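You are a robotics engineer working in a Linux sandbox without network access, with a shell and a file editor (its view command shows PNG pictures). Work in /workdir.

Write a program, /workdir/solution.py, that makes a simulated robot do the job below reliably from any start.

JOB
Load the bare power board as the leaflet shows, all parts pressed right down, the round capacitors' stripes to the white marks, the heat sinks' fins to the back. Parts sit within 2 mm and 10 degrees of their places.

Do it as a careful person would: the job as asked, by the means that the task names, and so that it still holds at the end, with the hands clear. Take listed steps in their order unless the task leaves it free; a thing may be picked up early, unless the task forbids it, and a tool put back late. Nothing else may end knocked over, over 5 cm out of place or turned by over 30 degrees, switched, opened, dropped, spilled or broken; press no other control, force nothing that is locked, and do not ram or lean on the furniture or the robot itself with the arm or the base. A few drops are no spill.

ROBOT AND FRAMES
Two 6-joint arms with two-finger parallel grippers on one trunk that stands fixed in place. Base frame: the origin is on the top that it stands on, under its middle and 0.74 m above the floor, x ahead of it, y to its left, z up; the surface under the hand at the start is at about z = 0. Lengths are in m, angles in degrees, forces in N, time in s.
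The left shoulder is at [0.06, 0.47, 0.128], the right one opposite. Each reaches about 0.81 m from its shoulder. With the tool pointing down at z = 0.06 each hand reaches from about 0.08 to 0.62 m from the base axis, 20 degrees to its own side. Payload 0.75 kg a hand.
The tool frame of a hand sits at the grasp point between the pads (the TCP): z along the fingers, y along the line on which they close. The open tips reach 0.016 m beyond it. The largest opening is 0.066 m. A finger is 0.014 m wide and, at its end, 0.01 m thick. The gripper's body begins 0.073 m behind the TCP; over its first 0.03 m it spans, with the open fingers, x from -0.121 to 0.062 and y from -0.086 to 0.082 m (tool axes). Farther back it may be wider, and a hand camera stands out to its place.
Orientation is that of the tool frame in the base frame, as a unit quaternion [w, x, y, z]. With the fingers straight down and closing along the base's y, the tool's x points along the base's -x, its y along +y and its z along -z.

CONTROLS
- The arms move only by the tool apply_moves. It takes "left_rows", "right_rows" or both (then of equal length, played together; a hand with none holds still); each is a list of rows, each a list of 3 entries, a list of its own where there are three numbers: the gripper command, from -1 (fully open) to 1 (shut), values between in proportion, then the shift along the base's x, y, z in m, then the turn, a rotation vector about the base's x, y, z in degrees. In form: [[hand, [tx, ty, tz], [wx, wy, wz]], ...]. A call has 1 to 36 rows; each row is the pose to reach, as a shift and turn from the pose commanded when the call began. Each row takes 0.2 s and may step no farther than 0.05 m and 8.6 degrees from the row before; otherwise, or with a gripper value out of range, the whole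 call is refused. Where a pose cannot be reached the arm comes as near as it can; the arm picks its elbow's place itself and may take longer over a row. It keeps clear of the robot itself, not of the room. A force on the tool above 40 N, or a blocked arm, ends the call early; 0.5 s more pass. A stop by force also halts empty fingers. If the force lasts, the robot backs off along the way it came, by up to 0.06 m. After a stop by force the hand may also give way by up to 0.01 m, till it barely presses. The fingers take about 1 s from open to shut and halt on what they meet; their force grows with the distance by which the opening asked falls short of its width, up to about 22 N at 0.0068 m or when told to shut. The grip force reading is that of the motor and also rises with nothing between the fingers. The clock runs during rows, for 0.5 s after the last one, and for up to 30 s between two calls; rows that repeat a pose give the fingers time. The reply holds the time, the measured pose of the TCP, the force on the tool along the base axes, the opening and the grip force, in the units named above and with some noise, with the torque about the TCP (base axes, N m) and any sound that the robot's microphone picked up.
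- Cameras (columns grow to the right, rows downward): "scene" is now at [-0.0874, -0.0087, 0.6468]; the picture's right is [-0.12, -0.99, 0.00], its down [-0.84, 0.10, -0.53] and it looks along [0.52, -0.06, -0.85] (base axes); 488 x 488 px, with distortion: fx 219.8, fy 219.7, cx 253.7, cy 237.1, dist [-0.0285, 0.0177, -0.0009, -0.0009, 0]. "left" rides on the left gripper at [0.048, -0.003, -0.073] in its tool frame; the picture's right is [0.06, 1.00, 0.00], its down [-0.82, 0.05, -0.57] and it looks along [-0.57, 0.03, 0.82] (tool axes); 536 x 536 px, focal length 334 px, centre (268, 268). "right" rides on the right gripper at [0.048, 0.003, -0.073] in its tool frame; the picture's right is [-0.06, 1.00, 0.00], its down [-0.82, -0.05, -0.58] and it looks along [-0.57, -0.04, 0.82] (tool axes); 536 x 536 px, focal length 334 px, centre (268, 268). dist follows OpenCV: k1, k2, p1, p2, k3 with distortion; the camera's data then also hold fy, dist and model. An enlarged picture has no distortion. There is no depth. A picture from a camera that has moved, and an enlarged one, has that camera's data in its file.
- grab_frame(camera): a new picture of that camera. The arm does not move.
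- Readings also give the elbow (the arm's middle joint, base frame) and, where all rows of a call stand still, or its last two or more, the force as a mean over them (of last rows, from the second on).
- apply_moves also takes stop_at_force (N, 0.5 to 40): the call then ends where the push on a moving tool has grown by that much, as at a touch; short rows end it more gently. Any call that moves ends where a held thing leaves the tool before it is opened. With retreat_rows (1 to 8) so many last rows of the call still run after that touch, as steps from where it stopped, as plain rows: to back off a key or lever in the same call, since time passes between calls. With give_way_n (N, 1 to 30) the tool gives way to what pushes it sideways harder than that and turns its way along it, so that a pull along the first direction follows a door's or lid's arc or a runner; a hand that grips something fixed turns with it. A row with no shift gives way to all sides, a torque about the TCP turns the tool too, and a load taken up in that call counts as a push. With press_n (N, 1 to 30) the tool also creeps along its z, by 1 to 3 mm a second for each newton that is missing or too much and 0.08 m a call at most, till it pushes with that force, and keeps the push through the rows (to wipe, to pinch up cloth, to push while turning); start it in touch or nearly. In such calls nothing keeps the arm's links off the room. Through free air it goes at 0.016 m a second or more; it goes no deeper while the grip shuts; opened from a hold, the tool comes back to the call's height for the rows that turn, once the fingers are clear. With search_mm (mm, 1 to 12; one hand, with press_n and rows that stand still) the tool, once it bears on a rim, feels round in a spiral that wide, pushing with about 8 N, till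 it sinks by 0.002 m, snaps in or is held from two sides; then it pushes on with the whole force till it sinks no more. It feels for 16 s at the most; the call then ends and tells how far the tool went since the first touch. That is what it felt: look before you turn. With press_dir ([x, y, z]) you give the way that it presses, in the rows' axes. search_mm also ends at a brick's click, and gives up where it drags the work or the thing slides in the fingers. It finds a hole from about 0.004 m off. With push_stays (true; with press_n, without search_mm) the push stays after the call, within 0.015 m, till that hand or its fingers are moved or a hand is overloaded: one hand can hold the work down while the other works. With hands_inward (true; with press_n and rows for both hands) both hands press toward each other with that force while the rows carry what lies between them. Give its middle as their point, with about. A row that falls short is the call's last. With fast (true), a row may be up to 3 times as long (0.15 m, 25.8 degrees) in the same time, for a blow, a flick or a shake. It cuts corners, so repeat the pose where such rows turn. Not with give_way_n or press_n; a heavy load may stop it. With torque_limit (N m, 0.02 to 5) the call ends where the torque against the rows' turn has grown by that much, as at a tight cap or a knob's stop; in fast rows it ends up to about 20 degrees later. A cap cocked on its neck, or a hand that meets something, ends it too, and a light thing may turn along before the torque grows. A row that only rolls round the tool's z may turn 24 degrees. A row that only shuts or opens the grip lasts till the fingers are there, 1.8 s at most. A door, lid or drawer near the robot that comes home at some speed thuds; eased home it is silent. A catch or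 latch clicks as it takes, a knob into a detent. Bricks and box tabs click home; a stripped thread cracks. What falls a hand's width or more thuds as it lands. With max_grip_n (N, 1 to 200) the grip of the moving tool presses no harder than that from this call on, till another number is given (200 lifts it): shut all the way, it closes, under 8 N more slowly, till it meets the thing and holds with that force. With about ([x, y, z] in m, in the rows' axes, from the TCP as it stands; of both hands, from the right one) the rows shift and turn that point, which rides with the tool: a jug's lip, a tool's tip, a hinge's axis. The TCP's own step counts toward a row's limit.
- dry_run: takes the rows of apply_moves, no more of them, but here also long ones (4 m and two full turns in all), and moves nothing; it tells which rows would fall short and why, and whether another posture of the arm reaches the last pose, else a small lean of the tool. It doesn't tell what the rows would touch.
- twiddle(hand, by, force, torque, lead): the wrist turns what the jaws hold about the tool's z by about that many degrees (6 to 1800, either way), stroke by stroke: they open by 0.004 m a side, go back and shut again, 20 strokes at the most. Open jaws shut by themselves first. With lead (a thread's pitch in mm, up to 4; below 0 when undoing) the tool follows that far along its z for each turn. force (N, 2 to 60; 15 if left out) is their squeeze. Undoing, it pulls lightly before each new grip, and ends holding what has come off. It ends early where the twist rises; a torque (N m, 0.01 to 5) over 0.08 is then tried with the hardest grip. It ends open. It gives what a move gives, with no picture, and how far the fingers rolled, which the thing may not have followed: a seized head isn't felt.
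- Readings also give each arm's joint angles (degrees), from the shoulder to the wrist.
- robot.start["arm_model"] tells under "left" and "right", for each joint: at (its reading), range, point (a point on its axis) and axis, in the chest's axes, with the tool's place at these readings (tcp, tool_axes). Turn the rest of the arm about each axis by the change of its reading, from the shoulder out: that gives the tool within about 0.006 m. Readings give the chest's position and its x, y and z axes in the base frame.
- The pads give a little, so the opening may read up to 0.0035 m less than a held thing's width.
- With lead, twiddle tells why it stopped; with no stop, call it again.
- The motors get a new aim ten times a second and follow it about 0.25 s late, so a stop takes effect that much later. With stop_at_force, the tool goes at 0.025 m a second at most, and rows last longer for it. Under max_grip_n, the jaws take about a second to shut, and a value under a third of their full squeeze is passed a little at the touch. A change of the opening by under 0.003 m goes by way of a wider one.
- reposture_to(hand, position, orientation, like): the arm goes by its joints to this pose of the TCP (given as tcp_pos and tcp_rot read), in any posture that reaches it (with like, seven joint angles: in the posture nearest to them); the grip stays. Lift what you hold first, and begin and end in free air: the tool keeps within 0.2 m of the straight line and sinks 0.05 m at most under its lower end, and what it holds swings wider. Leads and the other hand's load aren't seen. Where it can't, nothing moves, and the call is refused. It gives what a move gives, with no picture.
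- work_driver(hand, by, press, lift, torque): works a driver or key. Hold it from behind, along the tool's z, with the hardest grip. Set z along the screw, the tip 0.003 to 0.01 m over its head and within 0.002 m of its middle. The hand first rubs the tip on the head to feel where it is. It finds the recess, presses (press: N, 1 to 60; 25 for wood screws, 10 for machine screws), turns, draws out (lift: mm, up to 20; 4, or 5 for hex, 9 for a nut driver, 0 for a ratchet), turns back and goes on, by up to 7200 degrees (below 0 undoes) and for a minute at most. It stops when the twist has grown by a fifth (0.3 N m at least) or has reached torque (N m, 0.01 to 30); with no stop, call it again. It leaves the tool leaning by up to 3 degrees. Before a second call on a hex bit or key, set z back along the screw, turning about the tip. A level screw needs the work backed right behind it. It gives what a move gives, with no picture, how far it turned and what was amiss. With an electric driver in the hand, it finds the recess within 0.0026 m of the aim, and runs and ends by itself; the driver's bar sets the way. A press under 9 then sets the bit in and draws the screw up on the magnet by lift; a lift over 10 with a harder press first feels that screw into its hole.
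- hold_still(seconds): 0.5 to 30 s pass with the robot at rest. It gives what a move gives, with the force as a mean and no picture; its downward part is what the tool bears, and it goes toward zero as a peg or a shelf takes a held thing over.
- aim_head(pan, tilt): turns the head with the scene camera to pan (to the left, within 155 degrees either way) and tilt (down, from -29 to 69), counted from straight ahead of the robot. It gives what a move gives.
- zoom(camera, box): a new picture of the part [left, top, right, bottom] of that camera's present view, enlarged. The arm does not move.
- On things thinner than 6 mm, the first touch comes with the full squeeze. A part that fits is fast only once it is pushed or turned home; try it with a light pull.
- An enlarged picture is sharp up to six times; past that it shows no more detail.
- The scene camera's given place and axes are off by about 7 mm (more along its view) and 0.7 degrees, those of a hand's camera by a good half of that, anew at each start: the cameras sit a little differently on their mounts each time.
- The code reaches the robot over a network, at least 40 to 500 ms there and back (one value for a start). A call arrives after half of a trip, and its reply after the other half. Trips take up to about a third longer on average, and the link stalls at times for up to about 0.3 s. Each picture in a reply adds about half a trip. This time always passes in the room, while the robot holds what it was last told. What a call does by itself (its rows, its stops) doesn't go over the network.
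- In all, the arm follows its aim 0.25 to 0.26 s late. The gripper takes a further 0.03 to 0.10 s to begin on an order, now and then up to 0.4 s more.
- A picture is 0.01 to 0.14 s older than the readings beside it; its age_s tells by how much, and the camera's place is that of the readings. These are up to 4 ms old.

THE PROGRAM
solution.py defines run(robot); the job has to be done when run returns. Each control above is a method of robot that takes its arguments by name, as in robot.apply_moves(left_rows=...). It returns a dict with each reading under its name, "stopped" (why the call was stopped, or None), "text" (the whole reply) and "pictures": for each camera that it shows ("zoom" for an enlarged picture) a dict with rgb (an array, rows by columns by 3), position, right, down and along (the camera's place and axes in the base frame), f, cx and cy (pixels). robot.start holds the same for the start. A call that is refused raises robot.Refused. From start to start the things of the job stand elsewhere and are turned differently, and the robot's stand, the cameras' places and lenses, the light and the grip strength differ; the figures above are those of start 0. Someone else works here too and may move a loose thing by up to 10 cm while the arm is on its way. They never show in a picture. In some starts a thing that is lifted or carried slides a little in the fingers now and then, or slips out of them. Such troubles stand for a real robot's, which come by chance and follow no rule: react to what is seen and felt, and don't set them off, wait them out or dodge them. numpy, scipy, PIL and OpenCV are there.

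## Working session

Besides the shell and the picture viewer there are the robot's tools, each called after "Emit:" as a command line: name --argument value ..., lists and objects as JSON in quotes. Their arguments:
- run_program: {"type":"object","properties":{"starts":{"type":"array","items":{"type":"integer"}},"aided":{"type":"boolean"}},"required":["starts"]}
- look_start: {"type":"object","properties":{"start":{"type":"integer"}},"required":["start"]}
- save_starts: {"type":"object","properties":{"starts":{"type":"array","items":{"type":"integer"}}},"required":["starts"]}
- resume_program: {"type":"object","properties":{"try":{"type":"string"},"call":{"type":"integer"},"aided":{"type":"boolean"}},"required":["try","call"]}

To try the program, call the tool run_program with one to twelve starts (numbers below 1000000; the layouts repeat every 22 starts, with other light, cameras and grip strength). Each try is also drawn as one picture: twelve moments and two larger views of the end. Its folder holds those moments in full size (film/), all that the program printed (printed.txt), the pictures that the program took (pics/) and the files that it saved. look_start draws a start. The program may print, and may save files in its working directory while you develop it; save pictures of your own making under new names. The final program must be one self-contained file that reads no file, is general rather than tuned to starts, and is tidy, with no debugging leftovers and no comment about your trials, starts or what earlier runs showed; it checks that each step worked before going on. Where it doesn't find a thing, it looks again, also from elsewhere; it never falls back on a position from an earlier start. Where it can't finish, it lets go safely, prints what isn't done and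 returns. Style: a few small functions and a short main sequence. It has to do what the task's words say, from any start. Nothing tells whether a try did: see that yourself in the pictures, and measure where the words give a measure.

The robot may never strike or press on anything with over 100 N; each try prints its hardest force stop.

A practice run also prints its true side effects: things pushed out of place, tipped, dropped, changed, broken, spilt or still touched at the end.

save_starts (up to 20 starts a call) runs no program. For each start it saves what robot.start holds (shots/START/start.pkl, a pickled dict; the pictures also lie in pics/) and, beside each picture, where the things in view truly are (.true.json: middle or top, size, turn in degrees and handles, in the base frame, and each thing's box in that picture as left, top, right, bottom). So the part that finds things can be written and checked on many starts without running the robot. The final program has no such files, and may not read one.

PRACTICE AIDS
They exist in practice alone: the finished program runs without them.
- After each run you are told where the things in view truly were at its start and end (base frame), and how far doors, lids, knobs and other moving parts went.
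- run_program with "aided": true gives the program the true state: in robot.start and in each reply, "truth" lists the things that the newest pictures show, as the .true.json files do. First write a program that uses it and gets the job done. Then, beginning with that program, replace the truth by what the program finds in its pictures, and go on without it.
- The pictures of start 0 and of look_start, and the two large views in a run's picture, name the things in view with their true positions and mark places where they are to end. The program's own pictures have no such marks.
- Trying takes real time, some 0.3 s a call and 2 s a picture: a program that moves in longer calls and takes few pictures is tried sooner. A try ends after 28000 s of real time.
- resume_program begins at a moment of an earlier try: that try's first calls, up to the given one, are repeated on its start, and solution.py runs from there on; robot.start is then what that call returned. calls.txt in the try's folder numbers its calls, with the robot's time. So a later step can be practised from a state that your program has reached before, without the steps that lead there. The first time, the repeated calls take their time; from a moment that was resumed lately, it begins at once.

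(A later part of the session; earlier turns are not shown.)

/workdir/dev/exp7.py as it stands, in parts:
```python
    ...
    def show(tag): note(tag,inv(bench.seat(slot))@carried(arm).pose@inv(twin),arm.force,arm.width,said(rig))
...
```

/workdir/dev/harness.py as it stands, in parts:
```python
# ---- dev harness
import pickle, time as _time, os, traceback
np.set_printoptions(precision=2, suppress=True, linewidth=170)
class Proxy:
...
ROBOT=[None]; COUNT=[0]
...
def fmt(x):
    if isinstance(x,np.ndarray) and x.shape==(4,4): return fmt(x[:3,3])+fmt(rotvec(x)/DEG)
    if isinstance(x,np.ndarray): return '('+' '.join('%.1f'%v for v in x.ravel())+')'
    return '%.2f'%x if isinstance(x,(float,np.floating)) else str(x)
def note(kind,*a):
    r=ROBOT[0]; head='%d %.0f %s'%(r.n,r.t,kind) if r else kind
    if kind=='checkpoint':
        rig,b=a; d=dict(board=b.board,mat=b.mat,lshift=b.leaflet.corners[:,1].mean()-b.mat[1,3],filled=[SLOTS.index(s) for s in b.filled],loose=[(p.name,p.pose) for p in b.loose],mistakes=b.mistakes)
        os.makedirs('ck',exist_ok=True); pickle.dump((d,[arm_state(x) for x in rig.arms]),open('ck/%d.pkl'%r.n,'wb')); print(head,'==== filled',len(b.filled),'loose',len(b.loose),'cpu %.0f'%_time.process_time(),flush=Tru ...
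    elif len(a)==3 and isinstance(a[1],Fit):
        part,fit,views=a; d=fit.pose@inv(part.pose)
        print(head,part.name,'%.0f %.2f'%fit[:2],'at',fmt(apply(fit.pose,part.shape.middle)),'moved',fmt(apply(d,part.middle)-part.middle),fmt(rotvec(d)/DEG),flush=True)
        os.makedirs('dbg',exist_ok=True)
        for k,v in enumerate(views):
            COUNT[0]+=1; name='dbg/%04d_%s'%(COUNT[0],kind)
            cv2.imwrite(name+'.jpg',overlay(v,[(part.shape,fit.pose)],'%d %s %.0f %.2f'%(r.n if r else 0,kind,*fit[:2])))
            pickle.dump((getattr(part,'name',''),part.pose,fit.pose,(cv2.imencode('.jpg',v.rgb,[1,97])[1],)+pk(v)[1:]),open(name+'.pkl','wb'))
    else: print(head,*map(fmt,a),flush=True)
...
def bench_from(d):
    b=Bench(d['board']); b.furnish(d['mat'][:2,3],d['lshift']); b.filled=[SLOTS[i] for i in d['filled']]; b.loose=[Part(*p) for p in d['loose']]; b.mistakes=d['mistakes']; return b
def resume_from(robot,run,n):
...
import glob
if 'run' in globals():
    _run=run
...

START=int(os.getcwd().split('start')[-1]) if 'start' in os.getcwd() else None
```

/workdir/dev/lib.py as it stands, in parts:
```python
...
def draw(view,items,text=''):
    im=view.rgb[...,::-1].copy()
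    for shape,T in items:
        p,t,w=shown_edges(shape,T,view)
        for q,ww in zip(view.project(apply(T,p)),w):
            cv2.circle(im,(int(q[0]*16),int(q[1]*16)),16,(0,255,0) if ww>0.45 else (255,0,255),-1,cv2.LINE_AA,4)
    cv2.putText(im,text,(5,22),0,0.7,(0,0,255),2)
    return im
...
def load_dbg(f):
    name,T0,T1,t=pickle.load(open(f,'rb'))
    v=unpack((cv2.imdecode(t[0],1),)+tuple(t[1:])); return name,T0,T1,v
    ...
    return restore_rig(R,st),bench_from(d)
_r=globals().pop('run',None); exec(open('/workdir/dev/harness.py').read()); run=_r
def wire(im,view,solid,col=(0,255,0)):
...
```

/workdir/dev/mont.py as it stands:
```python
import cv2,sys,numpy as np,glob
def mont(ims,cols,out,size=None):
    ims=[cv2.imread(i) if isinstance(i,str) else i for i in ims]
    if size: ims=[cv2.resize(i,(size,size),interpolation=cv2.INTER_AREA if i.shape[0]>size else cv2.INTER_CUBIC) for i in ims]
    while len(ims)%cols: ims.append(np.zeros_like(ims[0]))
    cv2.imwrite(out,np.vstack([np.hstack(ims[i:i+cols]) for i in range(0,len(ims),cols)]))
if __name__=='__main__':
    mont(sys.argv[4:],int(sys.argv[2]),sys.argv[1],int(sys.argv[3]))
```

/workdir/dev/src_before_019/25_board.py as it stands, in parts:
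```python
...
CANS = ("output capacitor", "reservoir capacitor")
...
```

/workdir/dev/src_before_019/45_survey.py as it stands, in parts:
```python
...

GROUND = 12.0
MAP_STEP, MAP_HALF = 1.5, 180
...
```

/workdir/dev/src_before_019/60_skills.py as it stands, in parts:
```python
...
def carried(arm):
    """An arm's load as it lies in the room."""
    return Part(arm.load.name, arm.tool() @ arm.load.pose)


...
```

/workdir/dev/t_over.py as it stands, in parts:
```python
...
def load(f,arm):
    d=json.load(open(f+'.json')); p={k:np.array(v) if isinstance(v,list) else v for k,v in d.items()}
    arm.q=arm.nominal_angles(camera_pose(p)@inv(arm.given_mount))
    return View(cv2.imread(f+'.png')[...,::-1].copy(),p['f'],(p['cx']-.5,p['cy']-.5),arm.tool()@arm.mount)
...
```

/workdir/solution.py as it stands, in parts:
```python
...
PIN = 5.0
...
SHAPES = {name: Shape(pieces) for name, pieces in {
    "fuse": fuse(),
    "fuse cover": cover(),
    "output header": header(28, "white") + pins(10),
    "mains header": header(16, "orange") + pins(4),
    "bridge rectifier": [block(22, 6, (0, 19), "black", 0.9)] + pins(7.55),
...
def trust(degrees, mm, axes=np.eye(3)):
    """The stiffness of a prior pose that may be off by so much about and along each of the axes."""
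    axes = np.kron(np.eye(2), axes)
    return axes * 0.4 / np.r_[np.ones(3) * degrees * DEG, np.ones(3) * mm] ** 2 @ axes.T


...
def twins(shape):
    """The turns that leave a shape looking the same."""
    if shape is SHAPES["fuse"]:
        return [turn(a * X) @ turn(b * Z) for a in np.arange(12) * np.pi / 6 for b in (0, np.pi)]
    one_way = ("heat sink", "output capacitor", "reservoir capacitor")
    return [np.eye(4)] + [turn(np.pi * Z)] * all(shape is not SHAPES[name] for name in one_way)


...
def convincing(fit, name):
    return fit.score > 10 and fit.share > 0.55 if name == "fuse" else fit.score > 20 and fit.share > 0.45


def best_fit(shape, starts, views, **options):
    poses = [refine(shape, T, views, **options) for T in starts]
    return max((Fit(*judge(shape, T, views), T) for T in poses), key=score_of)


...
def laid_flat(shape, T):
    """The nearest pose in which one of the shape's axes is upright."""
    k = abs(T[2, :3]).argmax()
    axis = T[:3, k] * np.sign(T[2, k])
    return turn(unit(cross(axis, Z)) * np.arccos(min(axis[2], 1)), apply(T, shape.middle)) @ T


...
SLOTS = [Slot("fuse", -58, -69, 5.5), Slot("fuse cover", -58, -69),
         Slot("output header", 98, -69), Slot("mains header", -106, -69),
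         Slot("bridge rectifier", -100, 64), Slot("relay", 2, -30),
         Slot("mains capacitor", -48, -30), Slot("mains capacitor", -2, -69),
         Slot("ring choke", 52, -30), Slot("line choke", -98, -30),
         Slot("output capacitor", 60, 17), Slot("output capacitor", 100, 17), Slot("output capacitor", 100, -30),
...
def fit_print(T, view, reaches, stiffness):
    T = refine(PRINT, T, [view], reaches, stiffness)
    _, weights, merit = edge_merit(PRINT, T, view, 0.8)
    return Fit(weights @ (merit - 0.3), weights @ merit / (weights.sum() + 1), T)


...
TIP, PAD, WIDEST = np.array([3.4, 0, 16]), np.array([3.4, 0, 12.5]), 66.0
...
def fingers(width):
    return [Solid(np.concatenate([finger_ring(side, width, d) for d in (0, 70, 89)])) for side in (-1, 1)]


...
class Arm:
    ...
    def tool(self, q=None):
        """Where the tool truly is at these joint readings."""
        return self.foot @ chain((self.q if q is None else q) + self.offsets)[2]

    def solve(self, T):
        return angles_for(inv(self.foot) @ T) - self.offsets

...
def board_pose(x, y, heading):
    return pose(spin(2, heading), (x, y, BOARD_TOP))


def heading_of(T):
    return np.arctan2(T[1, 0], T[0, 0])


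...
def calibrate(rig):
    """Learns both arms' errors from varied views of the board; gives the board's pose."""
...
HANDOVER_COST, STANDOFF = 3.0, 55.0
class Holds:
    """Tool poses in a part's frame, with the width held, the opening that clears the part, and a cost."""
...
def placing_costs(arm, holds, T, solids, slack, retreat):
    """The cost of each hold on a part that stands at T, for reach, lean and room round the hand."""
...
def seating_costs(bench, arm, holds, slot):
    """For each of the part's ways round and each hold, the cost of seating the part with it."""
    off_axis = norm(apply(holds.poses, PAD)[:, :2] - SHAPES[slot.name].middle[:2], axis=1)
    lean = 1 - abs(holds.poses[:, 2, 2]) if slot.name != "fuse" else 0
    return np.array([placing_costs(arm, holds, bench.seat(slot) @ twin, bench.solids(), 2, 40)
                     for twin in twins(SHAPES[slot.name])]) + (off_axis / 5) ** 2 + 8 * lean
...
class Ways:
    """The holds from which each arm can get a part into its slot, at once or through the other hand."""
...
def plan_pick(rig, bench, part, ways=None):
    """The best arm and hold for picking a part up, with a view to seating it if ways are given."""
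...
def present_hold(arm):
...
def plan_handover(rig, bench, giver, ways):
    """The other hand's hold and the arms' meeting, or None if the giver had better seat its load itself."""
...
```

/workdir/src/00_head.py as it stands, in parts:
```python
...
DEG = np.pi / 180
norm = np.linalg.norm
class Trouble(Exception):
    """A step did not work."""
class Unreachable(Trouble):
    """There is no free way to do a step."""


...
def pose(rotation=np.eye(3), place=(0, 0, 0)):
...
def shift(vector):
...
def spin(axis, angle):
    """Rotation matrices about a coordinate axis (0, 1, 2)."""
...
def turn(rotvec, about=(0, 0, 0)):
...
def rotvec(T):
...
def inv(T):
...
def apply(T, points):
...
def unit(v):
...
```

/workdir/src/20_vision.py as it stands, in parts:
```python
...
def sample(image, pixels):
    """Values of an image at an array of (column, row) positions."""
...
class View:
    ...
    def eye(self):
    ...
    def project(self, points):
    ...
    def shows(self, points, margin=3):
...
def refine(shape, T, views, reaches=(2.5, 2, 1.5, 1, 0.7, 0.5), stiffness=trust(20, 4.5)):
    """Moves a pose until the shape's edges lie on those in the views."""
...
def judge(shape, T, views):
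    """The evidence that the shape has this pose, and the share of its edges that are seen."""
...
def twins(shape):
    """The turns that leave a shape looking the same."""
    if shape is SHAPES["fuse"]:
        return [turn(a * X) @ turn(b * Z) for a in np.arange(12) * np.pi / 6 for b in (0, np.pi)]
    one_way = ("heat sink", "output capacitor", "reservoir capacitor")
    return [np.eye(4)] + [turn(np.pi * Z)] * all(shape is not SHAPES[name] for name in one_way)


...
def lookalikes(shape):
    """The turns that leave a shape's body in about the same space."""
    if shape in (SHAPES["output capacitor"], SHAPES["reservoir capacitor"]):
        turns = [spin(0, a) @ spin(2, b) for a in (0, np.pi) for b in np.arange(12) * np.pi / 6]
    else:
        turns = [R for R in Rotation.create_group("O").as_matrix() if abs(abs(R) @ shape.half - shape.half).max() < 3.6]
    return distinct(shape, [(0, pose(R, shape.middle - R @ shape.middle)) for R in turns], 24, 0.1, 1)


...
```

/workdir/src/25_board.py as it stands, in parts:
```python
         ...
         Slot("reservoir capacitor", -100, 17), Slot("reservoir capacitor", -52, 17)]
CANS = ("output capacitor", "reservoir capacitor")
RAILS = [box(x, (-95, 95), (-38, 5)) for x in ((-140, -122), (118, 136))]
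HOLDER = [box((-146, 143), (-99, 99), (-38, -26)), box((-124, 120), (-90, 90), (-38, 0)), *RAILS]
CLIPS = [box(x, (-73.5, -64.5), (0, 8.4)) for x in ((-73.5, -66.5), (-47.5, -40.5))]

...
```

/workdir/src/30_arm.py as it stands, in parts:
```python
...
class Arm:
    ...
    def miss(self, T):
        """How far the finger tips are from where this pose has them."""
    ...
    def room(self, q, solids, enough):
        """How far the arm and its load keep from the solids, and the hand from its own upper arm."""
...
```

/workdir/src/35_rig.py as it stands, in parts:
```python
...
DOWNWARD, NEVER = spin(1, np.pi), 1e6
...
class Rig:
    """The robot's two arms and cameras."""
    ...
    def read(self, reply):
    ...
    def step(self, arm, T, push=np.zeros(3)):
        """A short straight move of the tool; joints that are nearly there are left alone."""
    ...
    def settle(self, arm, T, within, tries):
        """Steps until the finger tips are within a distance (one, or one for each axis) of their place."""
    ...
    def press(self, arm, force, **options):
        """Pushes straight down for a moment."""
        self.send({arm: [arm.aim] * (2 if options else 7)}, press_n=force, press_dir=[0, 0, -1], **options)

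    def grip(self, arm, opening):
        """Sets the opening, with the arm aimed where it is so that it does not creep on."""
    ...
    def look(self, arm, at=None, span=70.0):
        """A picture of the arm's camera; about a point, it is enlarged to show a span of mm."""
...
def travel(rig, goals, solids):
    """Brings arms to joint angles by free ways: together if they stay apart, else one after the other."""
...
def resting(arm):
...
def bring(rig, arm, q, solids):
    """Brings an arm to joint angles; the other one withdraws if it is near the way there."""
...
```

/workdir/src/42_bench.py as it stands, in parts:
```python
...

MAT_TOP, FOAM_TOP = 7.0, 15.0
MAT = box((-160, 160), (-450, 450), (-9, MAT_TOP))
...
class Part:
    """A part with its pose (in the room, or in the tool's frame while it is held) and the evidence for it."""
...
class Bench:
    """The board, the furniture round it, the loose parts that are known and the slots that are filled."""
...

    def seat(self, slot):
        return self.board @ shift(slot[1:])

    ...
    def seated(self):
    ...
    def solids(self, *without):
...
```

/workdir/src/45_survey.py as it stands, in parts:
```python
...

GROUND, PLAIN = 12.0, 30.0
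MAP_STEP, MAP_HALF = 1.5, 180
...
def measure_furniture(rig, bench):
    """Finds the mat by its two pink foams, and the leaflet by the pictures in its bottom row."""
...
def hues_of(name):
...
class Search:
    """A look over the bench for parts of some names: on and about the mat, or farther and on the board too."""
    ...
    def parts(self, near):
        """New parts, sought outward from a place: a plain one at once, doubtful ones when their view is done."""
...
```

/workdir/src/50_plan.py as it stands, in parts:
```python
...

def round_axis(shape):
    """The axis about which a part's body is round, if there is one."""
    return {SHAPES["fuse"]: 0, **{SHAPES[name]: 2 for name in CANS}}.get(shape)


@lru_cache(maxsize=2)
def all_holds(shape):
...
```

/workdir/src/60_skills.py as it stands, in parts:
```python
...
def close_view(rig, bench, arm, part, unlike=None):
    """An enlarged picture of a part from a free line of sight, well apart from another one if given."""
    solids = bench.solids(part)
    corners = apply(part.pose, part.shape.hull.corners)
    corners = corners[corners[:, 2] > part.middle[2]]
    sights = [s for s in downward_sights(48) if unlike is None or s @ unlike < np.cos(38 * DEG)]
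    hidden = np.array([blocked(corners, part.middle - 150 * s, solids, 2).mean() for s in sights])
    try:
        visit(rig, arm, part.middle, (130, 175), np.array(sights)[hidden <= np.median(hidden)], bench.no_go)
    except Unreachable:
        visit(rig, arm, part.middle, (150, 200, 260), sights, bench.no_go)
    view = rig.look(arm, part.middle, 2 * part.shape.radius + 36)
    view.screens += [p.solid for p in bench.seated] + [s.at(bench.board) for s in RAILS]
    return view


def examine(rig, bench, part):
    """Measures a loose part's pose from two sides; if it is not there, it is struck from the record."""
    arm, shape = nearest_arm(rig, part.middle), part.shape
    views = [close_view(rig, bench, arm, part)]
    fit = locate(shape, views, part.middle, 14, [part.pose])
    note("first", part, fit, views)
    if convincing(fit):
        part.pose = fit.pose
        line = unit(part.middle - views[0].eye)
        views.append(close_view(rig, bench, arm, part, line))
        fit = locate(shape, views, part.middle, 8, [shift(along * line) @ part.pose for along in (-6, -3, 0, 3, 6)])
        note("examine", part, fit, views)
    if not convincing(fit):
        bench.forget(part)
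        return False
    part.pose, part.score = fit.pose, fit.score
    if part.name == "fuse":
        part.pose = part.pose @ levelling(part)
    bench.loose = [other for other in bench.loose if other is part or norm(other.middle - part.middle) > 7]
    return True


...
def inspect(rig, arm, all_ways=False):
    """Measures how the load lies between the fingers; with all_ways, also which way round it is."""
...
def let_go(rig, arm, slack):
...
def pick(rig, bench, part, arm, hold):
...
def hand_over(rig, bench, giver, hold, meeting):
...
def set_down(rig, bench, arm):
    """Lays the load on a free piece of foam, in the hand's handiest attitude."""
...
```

```bash
cd /workdir; cat > src/70_seat.py <<'E'
# ---------------------------------------------------------------- seating a part

ENTRY = {"fuse": 4.5, "fuse cover": 9.0}
HOME_FORCE = 22


def check_board(rig, bench, arm):
    """Refits the board's pose as this arm's camera sees it now."""
    view = rig.look(arm)
    view.screens += [part.solid for part in bench.seated + ([arm.carried] if arm.load else [])]
    fit = fit_print(bench.board, view, (2.5, 2, 1.5, 1, 1), trust((0.1, 0.1, 0.3), (1, 1, 0.4)))
    note("print", fit.score, fit.share, inv(bench.board) @ fit.pose)
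    if fit.score > 20:
        bench.board = board_pose(*fit.pose[:2, 3], heading_of(fit.pose))


def off_seat(bench, slot, T):
    """For a part at this pose, how far its foot is beside its seat and how far above it at the most."""
    shape = SHAPES[slot.name]
    foot = np.array([X, -X, Y / 2, -Y / 2]) * shape.half * (0.8, slot.name != "fuse", 0)
    offsets = min((apply(inv(bench.seat(slot)) @ T @ twin, foot) - foot for twin in twins(shape)), key=norm)
    if slot.name != "fuse" and T[2, 2] < 0.9:
        return NEVER, NEVER
    return norm(offsets[:, :2], axis=1).max(), offsets[:, 2].max()


def seating_pose(bench, arm, slot):
    """The handiest pose of the tool at which its load is seated."""
    costs = seating_costs(bench, arm, present_hold(arm), slot)[:, 0]
    if costs.min() >= NEVER:
        raise Trouble(f"the {slot.name} lies badly in the fingers")
    return bench.seat(slot) @ twins(arm.load.shape)[costs.argmin()] @ inv(arm.load.pose)


def line_up(rig, bench, arm, slot):
    """Brings the load over its slot and looks at both; gives the tool's pose at which it is seated."""
    goal = seating_pose(bench, arm, slot)
    bring(rig, arm, arm.solve(shift(48 * Z) @ goal), bench.no_go)
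    check_board(rig, bench, arm)
    inspect(rig, arm, all_ways=True)
    planned, goal = goal, seating_pose(bench, arm, slot)
    if norm(rotvec(goal @ inv(planned))) > 20 * DEG:
        bring(rig, arm, arm.solve(shift(48 * Z) @ goal), bench.no_go)
    return goal


def go_in(rig, bench, arm, slot, goal):
    """Lowers the load, feels round if it stands on something and presses it home; tells whether it is in."""
    def height():
        return off_seat(bench, slot, arm.carried.pose)[1]

    entry = ENTRY.get(slot.name, PIN)
    rig.step(arm, shift((entry + 5) * Z) @ goal)
    rig.settle(arm, shift((entry + 1.5) * Z) @ goal, (0.7, 0.7, 1.5), 5)
    note("above", arm, slot, bench)
    rig.step(arm, shift((entry - 3) * Z) @ goal)
    note("down", arm, slot, bench)
    if height() > 2.4:
        rig.step(arm, shift((entry - 3) * Z) @ goal, -5 * Z)
        note("pushed", arm, slot, bench)
    if height() > entry - 2.4:
        rig.press(arm, 16, search_mm=4)
        note("felt", arm, slot, bench)
    if height() < entry - 2:
        rig.press(arm, HOME_FORCE)
        note("home", arm, slot, bench)
    inspect(rig, arm)
    note("seen", arm, slot, bench)
    aside, above = off_seat(bench, slot, arm.carried.pose)
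    return aside < 3 and above < max(entry - 2.6, 2.4)


def insert(rig, bench, arm, slot):
    for _ in range(3):
        if go_in(rig, bench, arm, slot, line_up(rig, bench, arm, slot)):
            bench.filled.append(slot)
            return let_go(rig, arm, 2.5)
        rig.step(arm, shift(40 * Z) @ arm.tool())
    raise DeadEnd(f"the {slot.name} does not go in")


def press_home(rig, bench, part):
    """Presses on the top of a part with shut fingers."""
    top = apply(laid_flat(part.shape, part.pose), part.shape.corners)[:, 2].max()
    turns = np.array([spin(2, a) @ spin(0, b * DEG) @ spin(1, c * DEG) @ DOWNWARD
                      for a, b, c in product((-np.pi / 2, np.pi / 2), (-15, 0, 15), (-15, 0, 15))])
    holds = Holds(pose(turns) @ shift(-TIP), *np.zeros((3, len(turns))))
    over = pose(bench.board[:3, :3], (*part.pose[:2, 3], top + 3))
    costs = np.array([placing_costs(arm, holds, over, bench.solids(part), 0, STANDOFF) for arm in rig.arms])
    which, k = divmod(costs.argmin(), len(turns))
    arm, goal = rig.arms[which], over @ holds.poses[k]
    arm.opening = 0
    bring(rig, arm, arm.solve(shift(STANDOFF * Z) @ goal), bench.no_go)
    rig.settle(arm, goal, 1, 4)
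    rig.press(arm, HOME_FORCE + 4)
    note("top press", arm.miss(goal), arm.force)
    rig.step(arm, shift(STANDOFF * Z) @ arm.tool())


def plainly_seated(rig, bench, slot):
    """Whether one look from the hand that has just let go shows the part right down in its slot."""
    part = Part(slot.name, bench.seat(slot))
    arm = min(rig.arms, key=lambda arm: norm(arm.tool()[:3, 3] - part.middle))
    view = rig.look(arm, part.middle, 2 * part.shape.radius + 30)
    view.screens += [other.solid for other in bench.seated if norm(other.middle - part.middle) > 5]
    starts = [shift(height * Z) @ part.pose for height in (0, 1.5, 3, 4.5)]
    fit = best_fit(part.shape, starts, [view], stiffness=trust((2, 2, 2), (0.3, 0.3, 1.5)))
    note("seated", part, fit, [view])
    aside, above = off_seat(bench, slot, fit.pose)
    return convincing(fit) and aside < 2 and above < 1.2


def confirm(rig, bench, slot):
    """Makes sure that a part is right down in its slot; if it is not in at all, it counts as loose again."""
    if plainly_seated(rig, bench, slot):
        return
    part = Part(slot.name, bench.seat(slot))
    bench.filled.remove(slot)
    bench.loose.append(part)
    for presses in range(3):
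        if not examine(rig, bench, part):
            raise Trouble(f"the {slot.name} has not stayed in its place")
        aside, above = off_seat(bench, slot, part.pose)
        note("off seat", aside, above)
        if aside > 2.5 or above < 1.2 or presses == 2:
            break
        press_home(rig, bench, part)
    if aside > 2.5 or above > 1.8:
        raise Trouble(f"the {slot.name} is not seated")
    bench.loose.remove(part)
    bench.filled.append(slot)
E
cat > src/90_main.py <<'E'
# ---------------------------------------------------------------- the job

TRIES = 10


def candidates(rig, bench, name):
    """The known parts of a name, the plainest first; then, or if one has gone astray, what a search turns up."""
    def known():
        return sorted((part for part in bench.loose if part.name == name), key=score_of, reverse=True)

    if name not in bench.astray:
        yield from known()
    near = bench.astray.pop(name, bench.board[:3, 3])
    for hues in [hues_of(name), set()][:2 if hues_of(name) else 1]:
        yield from Search(rig, bench, [name], True, hues).parts(near)
    yield from known()
    bench.mistakes = []


def make_room(rig, bench, part):
    """Lays a part that cannot be used as it lies on the foam, or else one of its neighbours."""
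    for other in sorted(bench.loose, key=lambda other: norm(other.middle - part.middle)):
        if other is part or norm(other.middle - part.middle) < 70 and examine(rig, bench, other):
            _, arm, hold = plan_pick(rig, bench, other)
            if arm:
                pick(rig, bench, other, arm, hold)
                return set_down(rig, bench, arm)
    raise Trouble(f"there is no room to grasp the {part.name}")


def fetch(rig, bench, ways):
    """Finds a part for the slot and picks it up; gives the arm that holds it."""
    name = ways.slot.name
    part = next((part for part in candidates(rig, bench, name) if examine(rig, bench, part)), None)
    if part is None:
        raise Trouble(f"no {name} was found")
    cost, arm, hold = plan_pick(rig, bench, part, ways)
    if arm is None:
        make_room(rig, bench, part)
        raise Trouble(f"room had to be made for the {name}")
    note("pick", name, cost, arm.name, part.pose[2, :3], hold.poses[0][:3, 1], hold.poses[0][:3, 2], apply(hold.poses[0], PAD))
    pick(rig, bench, part, arm, hold)
    return arm


def fill(rig, bench, slot, failures):
    """Gets a part into a slot, passing it between the hands until one can seat it."""
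    ways = Ways(rig, bench, slot, failures)
    arm = next((arm for arm in rig.arms if arm.load), None) or fetch(rig, bench, ways)
    for _ in range(3):
        plan = plan_handover(rig, bench, arm, ways)
        if plan is None:
            break
        note("pass", plan[0].costs[0], plan[0].poses[0][:3, 1], plan[0].poses[0][:3, 2], apply(plan[0].poses[0], PAD))
        hand_over(rig, bench, arm, *plan)
        arm = rig.other(arm)
    insert(rig, bench, arm, slot)


def free_hands(rig, bench, keep=None):
    """Gets the hands clear of things and lays down what they hold, except for a part of the given name."""
    for arm in sorted(rig.arms, key=lambda arm: arm.load is not None):
        if not arm.load and arm.opening == 0:
            rig.grip(arm, arm.width + 8)
        if arm.room(arm.q, bench.no_go + rig.other(arm).solids(), 11) < 10:
            with suppress(DeadEnd):
                rig.step(arm, shift(STANDOFF * Z) @ arm.tool() if arm.load else arm.tool() @ shift(-STANDOFF * Z))
    for arm in rig.arms:
        if arm.load and arm.load.name != keep:
            set_down(rig, bench, arm)


def load_slot(rig, bench, slot):
    """Tries until a part is seen to be seated in the slot; tells whether it is."""
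    keep = slot.name
    for failures in range(TRIES):
        note("checkpoint", rig, bench)
        try:
            if failures:
                free_hands(rig, bench, keep)
            if slot not in bench.filled:
                fill(rig, bench, slot, failures)
            confirm(rig, bench, slot)
            return True
        except Trouble as trouble:
            print(f"{trouble}; trying again")
            keep = None if isinstance(trouble, DeadEnd) or failures % 3 == 2 else slot.name
            if isinstance(trouble, Lost):
                bench.astray[trouble.part.name] = trouble.part.middle
    return False


def prepare(rig):
    """Calibrates the arms and looks the bench over; gives what was learnt, or None."""
    for _ in range(3):
        try:
            bench = Bench(calibrate(rig))
            measure_furniture(rig, bench)
            list(Search(rig, bench, list(SHAPES), False).parts(bench.board[:3, 3]))
            return bench
        except Trouble as trouble:
            print(f"{trouble}; trying again")
    return None


def withdraw(rig, bench):
    for _ in range(3):
        with suppress(Trouble):
            free_hands(rig, bench)
            return travel(rig, {arm: resting(arm) for arm in rig.arms}, bench.no_go)


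def run(robot):
    rig, to_do = Rig(robot), list(SLOTS)
    bench = prepare(rig)
    if bench:
        while to_do and load_slot(rig, bench, to_do[0]):
            to_do.pop(0)
        withdraw(rig, bench)
    print("not loaded: " + ", ".join(slot.name for slot in to_do) if to_do else "all parts are seated")
E
sed -i 's/Unreachable/DeadEnd/g' src/*.py
python3 - <<'E'
def sub(f,a,b):
    t=open(f).read(); assert t.count(a)==1,(f,a,t.count(a))
    open(f,'w').write(t.replace(a,b))
sub('src/00_head.py','"""There is no free way to do a step."""','"""There is no way on from here."""')
sub('src/42_bench.py','''    def seat(self, slot):''','''    def forget(self, part):
        """Strikes a part from the record; one that had been seen plainly is to be sought near there."""
        self.loose = [other for other in self.loose if other is not part]
        self.mistakes.append(part.middle)
        if part.score > PLAIN:
            self.astray[part.name] = part.middle

    def seat(self, slot):''')
sub('src/45_survey.py','GROUND, PLAIN = 12.0, 30.0','GROUND = 12.0')
sub('src/42_bench.py','MAT_TOP, FOAM_TOP = 7.0, 15.0','PLAIN = 30.0\nMAT_TOP, FOAM_TOP = 7.0, 15.0')
sub('src/60_skills.py','''    bench.loose = [other for other in bench.loose if other is part or norm(other.middle - part.middle) > 7]
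''','''    bench.loose = [other for other in bench.loose if norm(other.middle - part.middle) > 7] + [part]
''')
sub('src/35_rig.py','(2 if options else 7)','(2 if options else 9)')
sub('src/90_main.py',"for hues in [hues_of(name), set()][:2 if hues_of(name) else 1]:","for hues in [hues_of(name), set()] if hues_of(name) else [set()]:")
h='dev/harness.py'
sub(h,"    if kind=='checkpoint':","""    if kind=='reply':
        r_=a[0]; t=[l for l in r_['text'].split('\\n') if l and not re.match(r'(left|right)[_ ](tcp|cont|wrist|grip|joint|elbow|mean)|chest|head pan|time:',l)]
        if t or r_['stopped']: print(head,r_['stopped'],t,flush=True)
    elif len(a)==3 and isinstance(a[0],Arm):
        arm,slot,b=a; T=inv(b.seat(slot))@arm.carried.pose; T=min((T@w for w in twins(arm.load.shape)),key=lambda T:norm(rotvec(T)))
        print(head,fmt(T),'off %.1f %.1f'%off_seat(b,slot,arm.carried.pose),'F',fmt(arm.force),'w %.1f'%arm.width,flush=True)
    elif kind=='checkpoint':""")
sub(h,"import pickle, time as _time, os, traceback","import pickle, time as _time, os, traceback, re, sys")
sub(h,"loose=[(p.name,p.pose) for p in b.loose],mistakes=b.mistakes)","loose=[(p.name,p.pose,p.score) for p in b.loose],mistakes=b.mistakes,astray=b.astray)")
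sub(h,"b.mistakes=d['mistakes'];","b.mistakes=d['mistakes']; b.astray=d.get('astray',{});")
t=open(h).read(); i=t.index("if 'run' in globals():")
t=t[:i]+'''START=int(os.getcwd().split('start')[-1]) if 'start' in os.getcwd() else None
if 'run' in globals():
    _run=run
    def run(robot):
        sys.stdout=open('log.txt','w',buffering=1); ROBOT[0]=Proxy(robot)
        try: _run(ROBOT[0])
        except Exception: traceback.print_exc(file=sys.stdout); raise
'''
open(h,'w').write(t)
E
grep -n "carried(" src/*.py; python3 dev/build.py; python3 -m pyflakes solution.py 2>&1 | head
```

```text
src/30_arm.py:138:    def carried(self):
2157 lines
python3.13: No module named pyflakes
```

```bash
cd /workdir; cat > dev/t_stripe.py <<'E'
from lib import *
ims=[]
for f in sorted(glob.glob('/workdir/runs/014_start*/dbg/*.pkl')):
    name,T0,T1,v=load_dbg(f)
    if name in CANS and ('spot' not in f or judge(SHAPES[name],T1,[v])[0]>30):
        sh=SHAPES[name]
        s=[judge(sh,refine(sh,T1@turn(a*DEG*Z),[v],(1,.7,.5),trust(3,1)),[v])[0] for a in range(0,360,30)]
        print(f[14:],name[:6],np.array(s).round())
        ims.append(draw(v,[],os.path.basename(f)[:-4]))
cv2.imwrite('dbg/stripe.png',np.vstack([np.hstack([cv2.resize(i,(260,260)) for i in (ims+[ims[0]*0]*6)[k:k+6]]) for k in range(0,len(ims),6)]))
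E
cd dev; python3 t_stripe.py
```

```text
014_start0/dbg/0008_spot.pkl output [58. 45. 43. 42. 43. 43. 44. 44. 45. 44. 44. 47.]
014_start0/dbg/0015_spot.pkl reserv [ 36. -15.   6. -13.  -9.  -1.  -4.  -7. -20. -54. -41.  10.]
014_start0/dbg/0017_spot.pkl output [64. 39. 42. 40. 41. 39. 41. 40. 39. 39. 40. 40.]
014_start0/dbg/0030_spot.pkl output [44. 29. 27. 20. 16. 10. 17. 10. 12. 24. 28. 30.]
014_start12/dbg/0001_spot.pkl output [49. 44. 47. 40. 35. 20. 10. 15. 30. 38. 47. 44.]
014_start12/dbg/0011_spot.pkl output [48. 31. 32. 29. 45. 20. 26. -8. -6.  3. 31. 39.]
014_start12/dbg/0022_spot.pkl reserv [101.  75.  68.  73.  75.  83.  81.  82.  79.  76.  81.  81.]
014_start12/dbg/0024_spot.pkl output [74. 48. 47. 43. 45. 42. 43. 47. 40. 43. 43. 44.]
014_start12/dbg/0032_spot.pkl reserv [36. 30. 28. 32. 33. 27. 17.  4. -9. -4. 15. 29.]
014_start3/dbg/0006_spot.pkl reserv [ 77.  39.  37.  13.  19.  12.  38.  21.  -2.  -7. -13.  -1.]
014_start3/dbg/0012_spot.pkl output [53. 42. 43. 46. 46. 41. 34. 13. 14. 18. 29. 38.]
014_start3/dbg/0017_spot.pkl output [56. 50. 46. 46. 47. 45. 45. 46. 45. 43. 48. 48.]
014_start3/dbg/0019_spot.pkl output [ 31.  -6. -10. -27. -11.   1.  14.  23.  15.  16.  16.  15.]
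014_start3/dbg/0021_spot.pkl output [36. 33. 31. 31. 32. 30. 34. 32. 31. 34. 29. 29.]
014_start3/dbg/0032_spot.pkl reserv [ 44. -26. -22. -16.   2.  12.  15.   9.   4.  17.  14.   2.]
014_start6/dbg/0003_spot.pkl output [71. 46. 42. 41. 37. 49. 47. 27. 23.  3. 17. 31.]
014_start6/dbg/0015_spot.pkl output [39. 34. 37. 34. 28. 15. 15. 22. 28. 34. 36. 35.]
014_start6/dbg/0018_spot.pkl reserv [ 49.  33.  30.  27.   7. -11.  13.  -8.  16.  19.  33.  33.]
014_start6/dbg/0019_spot.pkl reserv [98. 47. 49. 52. 47. 51. 56. 49. 17.  1. 34. 28.]
014_start6/dbg/0020_spot.pkl output [52. 45. 44. 42. 41. 41. 39. 39. 39. 39. 42. 45.]
014_start6/dbg/0108_examine.pkl output [49. 46. 47. 47. 43. 36. 23. 25. 34. 40. 49. 50.]
014_start6/dbg/0109_examine.pkl output [58. 51. 48. 47. 49. 47. 48. 49. 48. 45. 48. 50.]
014_start6/dbg/0110_again.pkl output [66. 58. 59. 53. 51. 55. 54. 53. 56. 51. 52. 59.]
014_start6/dbg/0111_inspect.pkl output [58. 48. 49. 42. 42. 44. 47. 48. 43. 43. 43. 45.]
014_start6/dbg/0112_inspect.pkl output [59. 48. 49. 44. 41. 44. 47. 46. 43. 44. 43. 46.]
014_start6/dbg/0113_inspect.pkl output [61. 51. 51. 46. 44. 46. 50. 48. 45. 46. 44. 49.]
014_start6/dbg/0114_inspect.pkl output [62. 51. 52. 47. 44. 46. 49. 50. 44. 46. 43. 49.]
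014_start6/dbg/0115_again.pkl output [69. 58. 57. 55. 53. 52. 56. 56. 53. 51. 50. 55.]
```

View /workdir/dev/dbg/stripe.png

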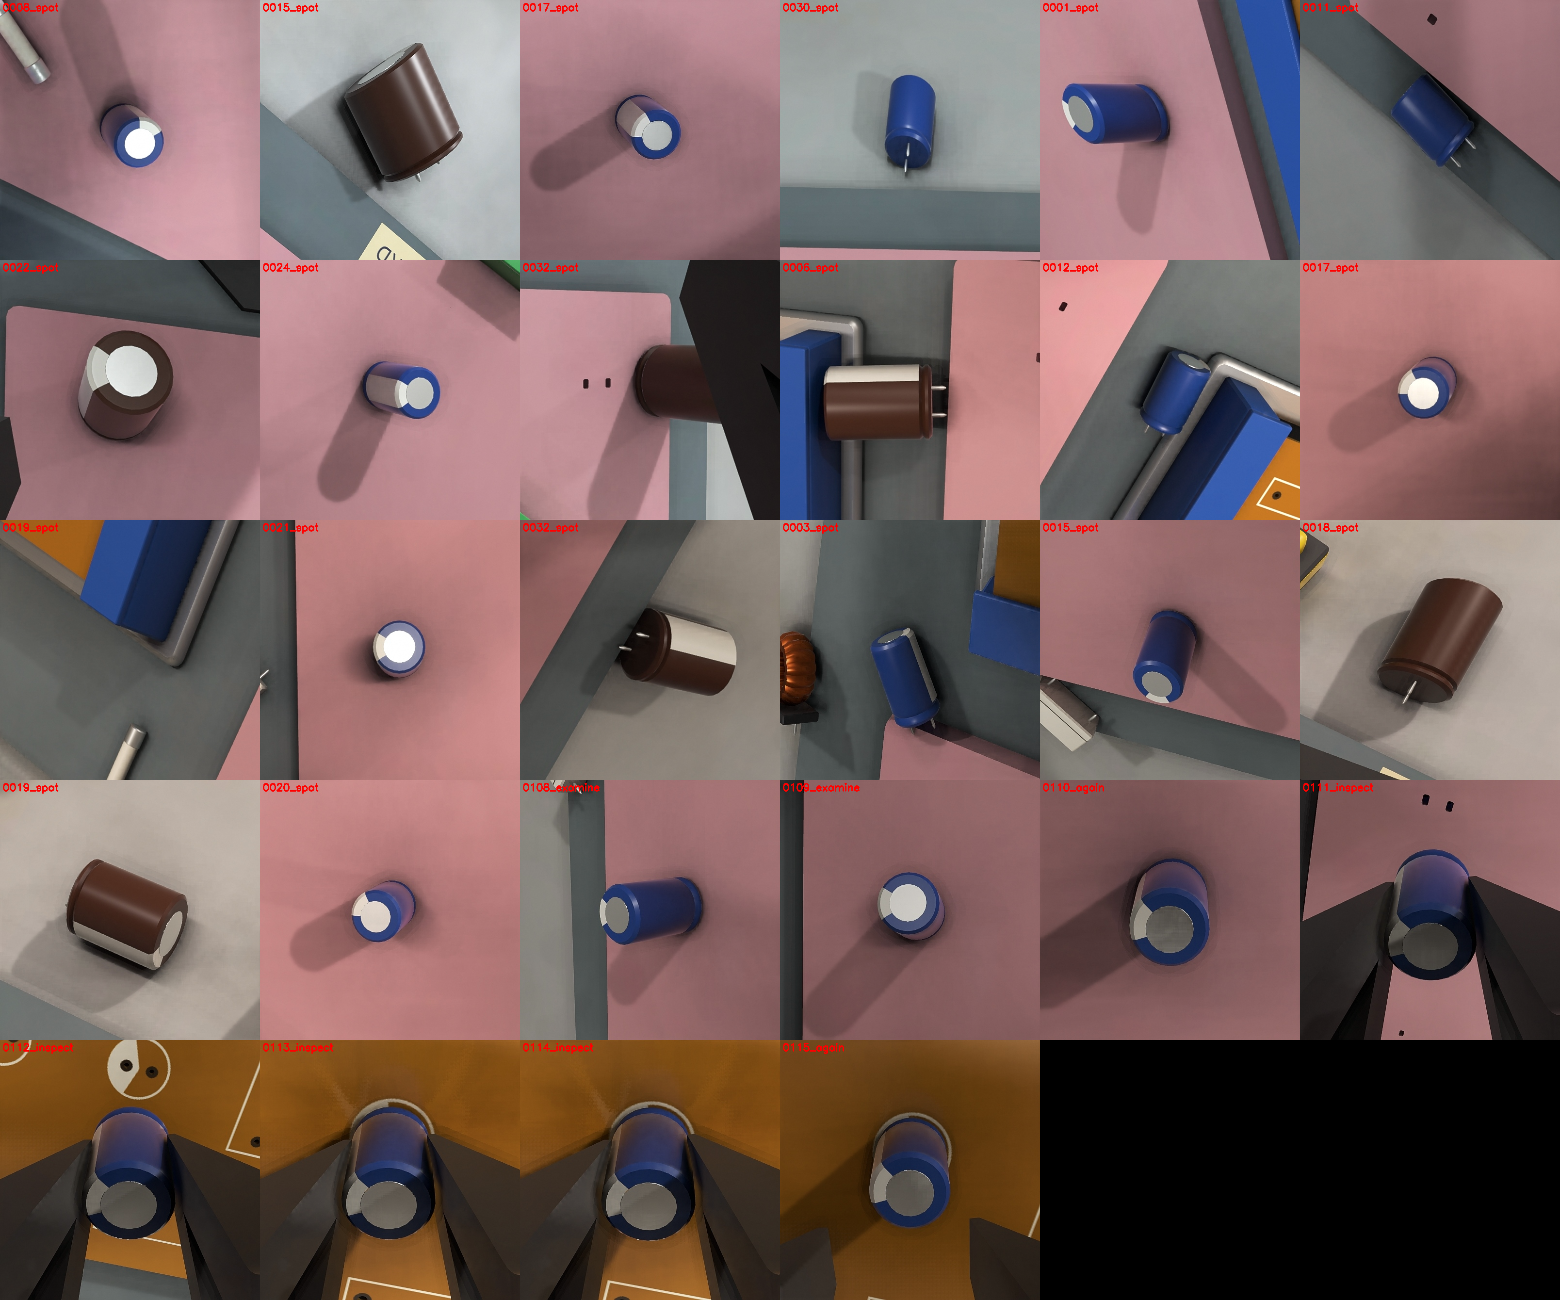

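```bash
cd /workdir; cat >> src/20_vision.py <<'E'


def stripe_angle(shape, T, view):
    """How far round a can's top its stripe is from where this pose has it; zero if that does not show."""
    angles = np.arange(-180, 180, 5) * DEG
    ring = apply(T, spin(2, angles)[:, :, 0] * 0.78 * shape.half[0] + 2 * shape.half[2] * Z)
    if round_axis(shape) != 2 or unit(view.eye - ring[0]) @ T[:3, 2] < 0.5 or not view.shows(ring).all():
        return 0.0
    pale = np.log(sample(view.rgb, view.project(ring)).min(1) + 25.0)
    weights = (pale - np.median(pale)).clip(0) ** 2
    direction = weights @ np.exp(1j * angles)
    return np.angle(direction) if abs(direction) > max(0.3, 0.7 * weights.sum()) else 0.0
E
python3 - <<'E'
def sub(f,a,b):
    t=open(f).read(); assert t.count(a)==1,(f,a,t.count(a))
    open(f,'w').write(t.replace(a,b))
r='''def round_axis(shape):
    """The axis about which a part's body is round, if there is one."""
    return {SHAPES["fuse"]: 0, **{SHAPES[name]: 2 for name in CANS}}.get(shape)


'''
sub('src/50_plan.py',r,'')
open('src/10_shapes.py','a').write('CANS = ("output capacitor", "reservoir capacitor")\n\n\n'+r[:-2])
sub('src/25_board.py','CANS = ("output capacitor", "reservoir capacitor")\n','')
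sub('src/20_vision.py','''    one_way = ("heat sink", "output capacitor", "reservoir capacitor")
    return [np.eye(4)] + [turn(np.pi * Z)] * all(shape is not SHAPES[name] for name in one_way)''','''    return [np.eye(4)] + [turn(np.pi * Z)] * all(shape is not SHAPES[name] for name in ("heat sink", *CANS))''')
sub('src/20_vision.py','if shape in (SHAPES["output capacitor"], SHAPES["reservoir capacitor"]):','if round_axis(shape) == 2:')
sub('src/60_skills.py','''        raise DeadEnd(f"the {load.name} is not seen between the fingers")
    load.pose = fit.pose
''','''        raise DeadEnd(f"the {load.name} is not seen between the fingers")
    angle = stripe_angle(shape, fit.pose, view)
    note("stripe", angle / DEG) if angle else None
    load.pose = fit.pose @ turn(angle * (abs(angle) > 8 * DEG) * Z)
''')
sub('src/70_seat.py','''    aside, above = off_seat(bench, slot, fit.pose)
    return convincing(fit) and aside < 2 and above < 1.2''','''    aside, above = off_seat(bench, slot, fit.pose)
    return convincing(fit) and aside < 2 and above < 1.2 and abs(stripe_angle(part.shape, fit.pose, view)) < 40 * DEG''')
E
cat > dev/t_stripe.py <<'E'
from lib import *
for f in sorted(glob.glob('/workdir/runs/014_start*/dbg/*.pkl')):
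    name,T0,T1,v=load_dbg(f)
    if name in CANS and ('spot' not in f or judge(SHAPES[name],T1,[v])[0]>30):
        print(f[14:],name[:6],'%.0f %.0f'%(stripe_angle(SHAPES[name],T1,v)/DEG,stripe_angle(SHAPES[name],T1@turn(2*Z),v)/DEG))
E
cd dev; python3 t_stripe.py | grep -v ' 0 0$'
```

```text
014_start0/dbg/0008_spot.pkl output -0 -115
014_start0/dbg/0017_spot.pkl output 0 -115
014_start12/dbg/0001_spot.pkl output 1 -113
014_start12/dbg/0022_spot.pkl reserv -5 -120
014_start12/dbg/0024_spot.pkl output -0 -115
014_start3/dbg/0017_spot.pkl output -1 -116
014_start3/dbg/0021_spot.pkl output 62 -52
014_start6/dbg/0015_spot.pkl output 3 -112
014_start6/dbg/0020_spot.pkl output -0 -115
014_start6/dbg/0108_examine.pkl output 0 -115
014_start6/dbg/0109_examine.pkl output 0 -115
014_start6/dbg/0110_again.pkl output 0 -115
014_start6/dbg/0111_inspect.pkl output -6 -121
014_start6/dbg/0112_inspect.pkl output 0 -115
014_start6/dbg/0113_inspect.pkl output 0 -115
014_start6/dbg/0114_inspect.pkl output 0 -115
014_start6/dbg/0115_again.pkl output 0 -115
```

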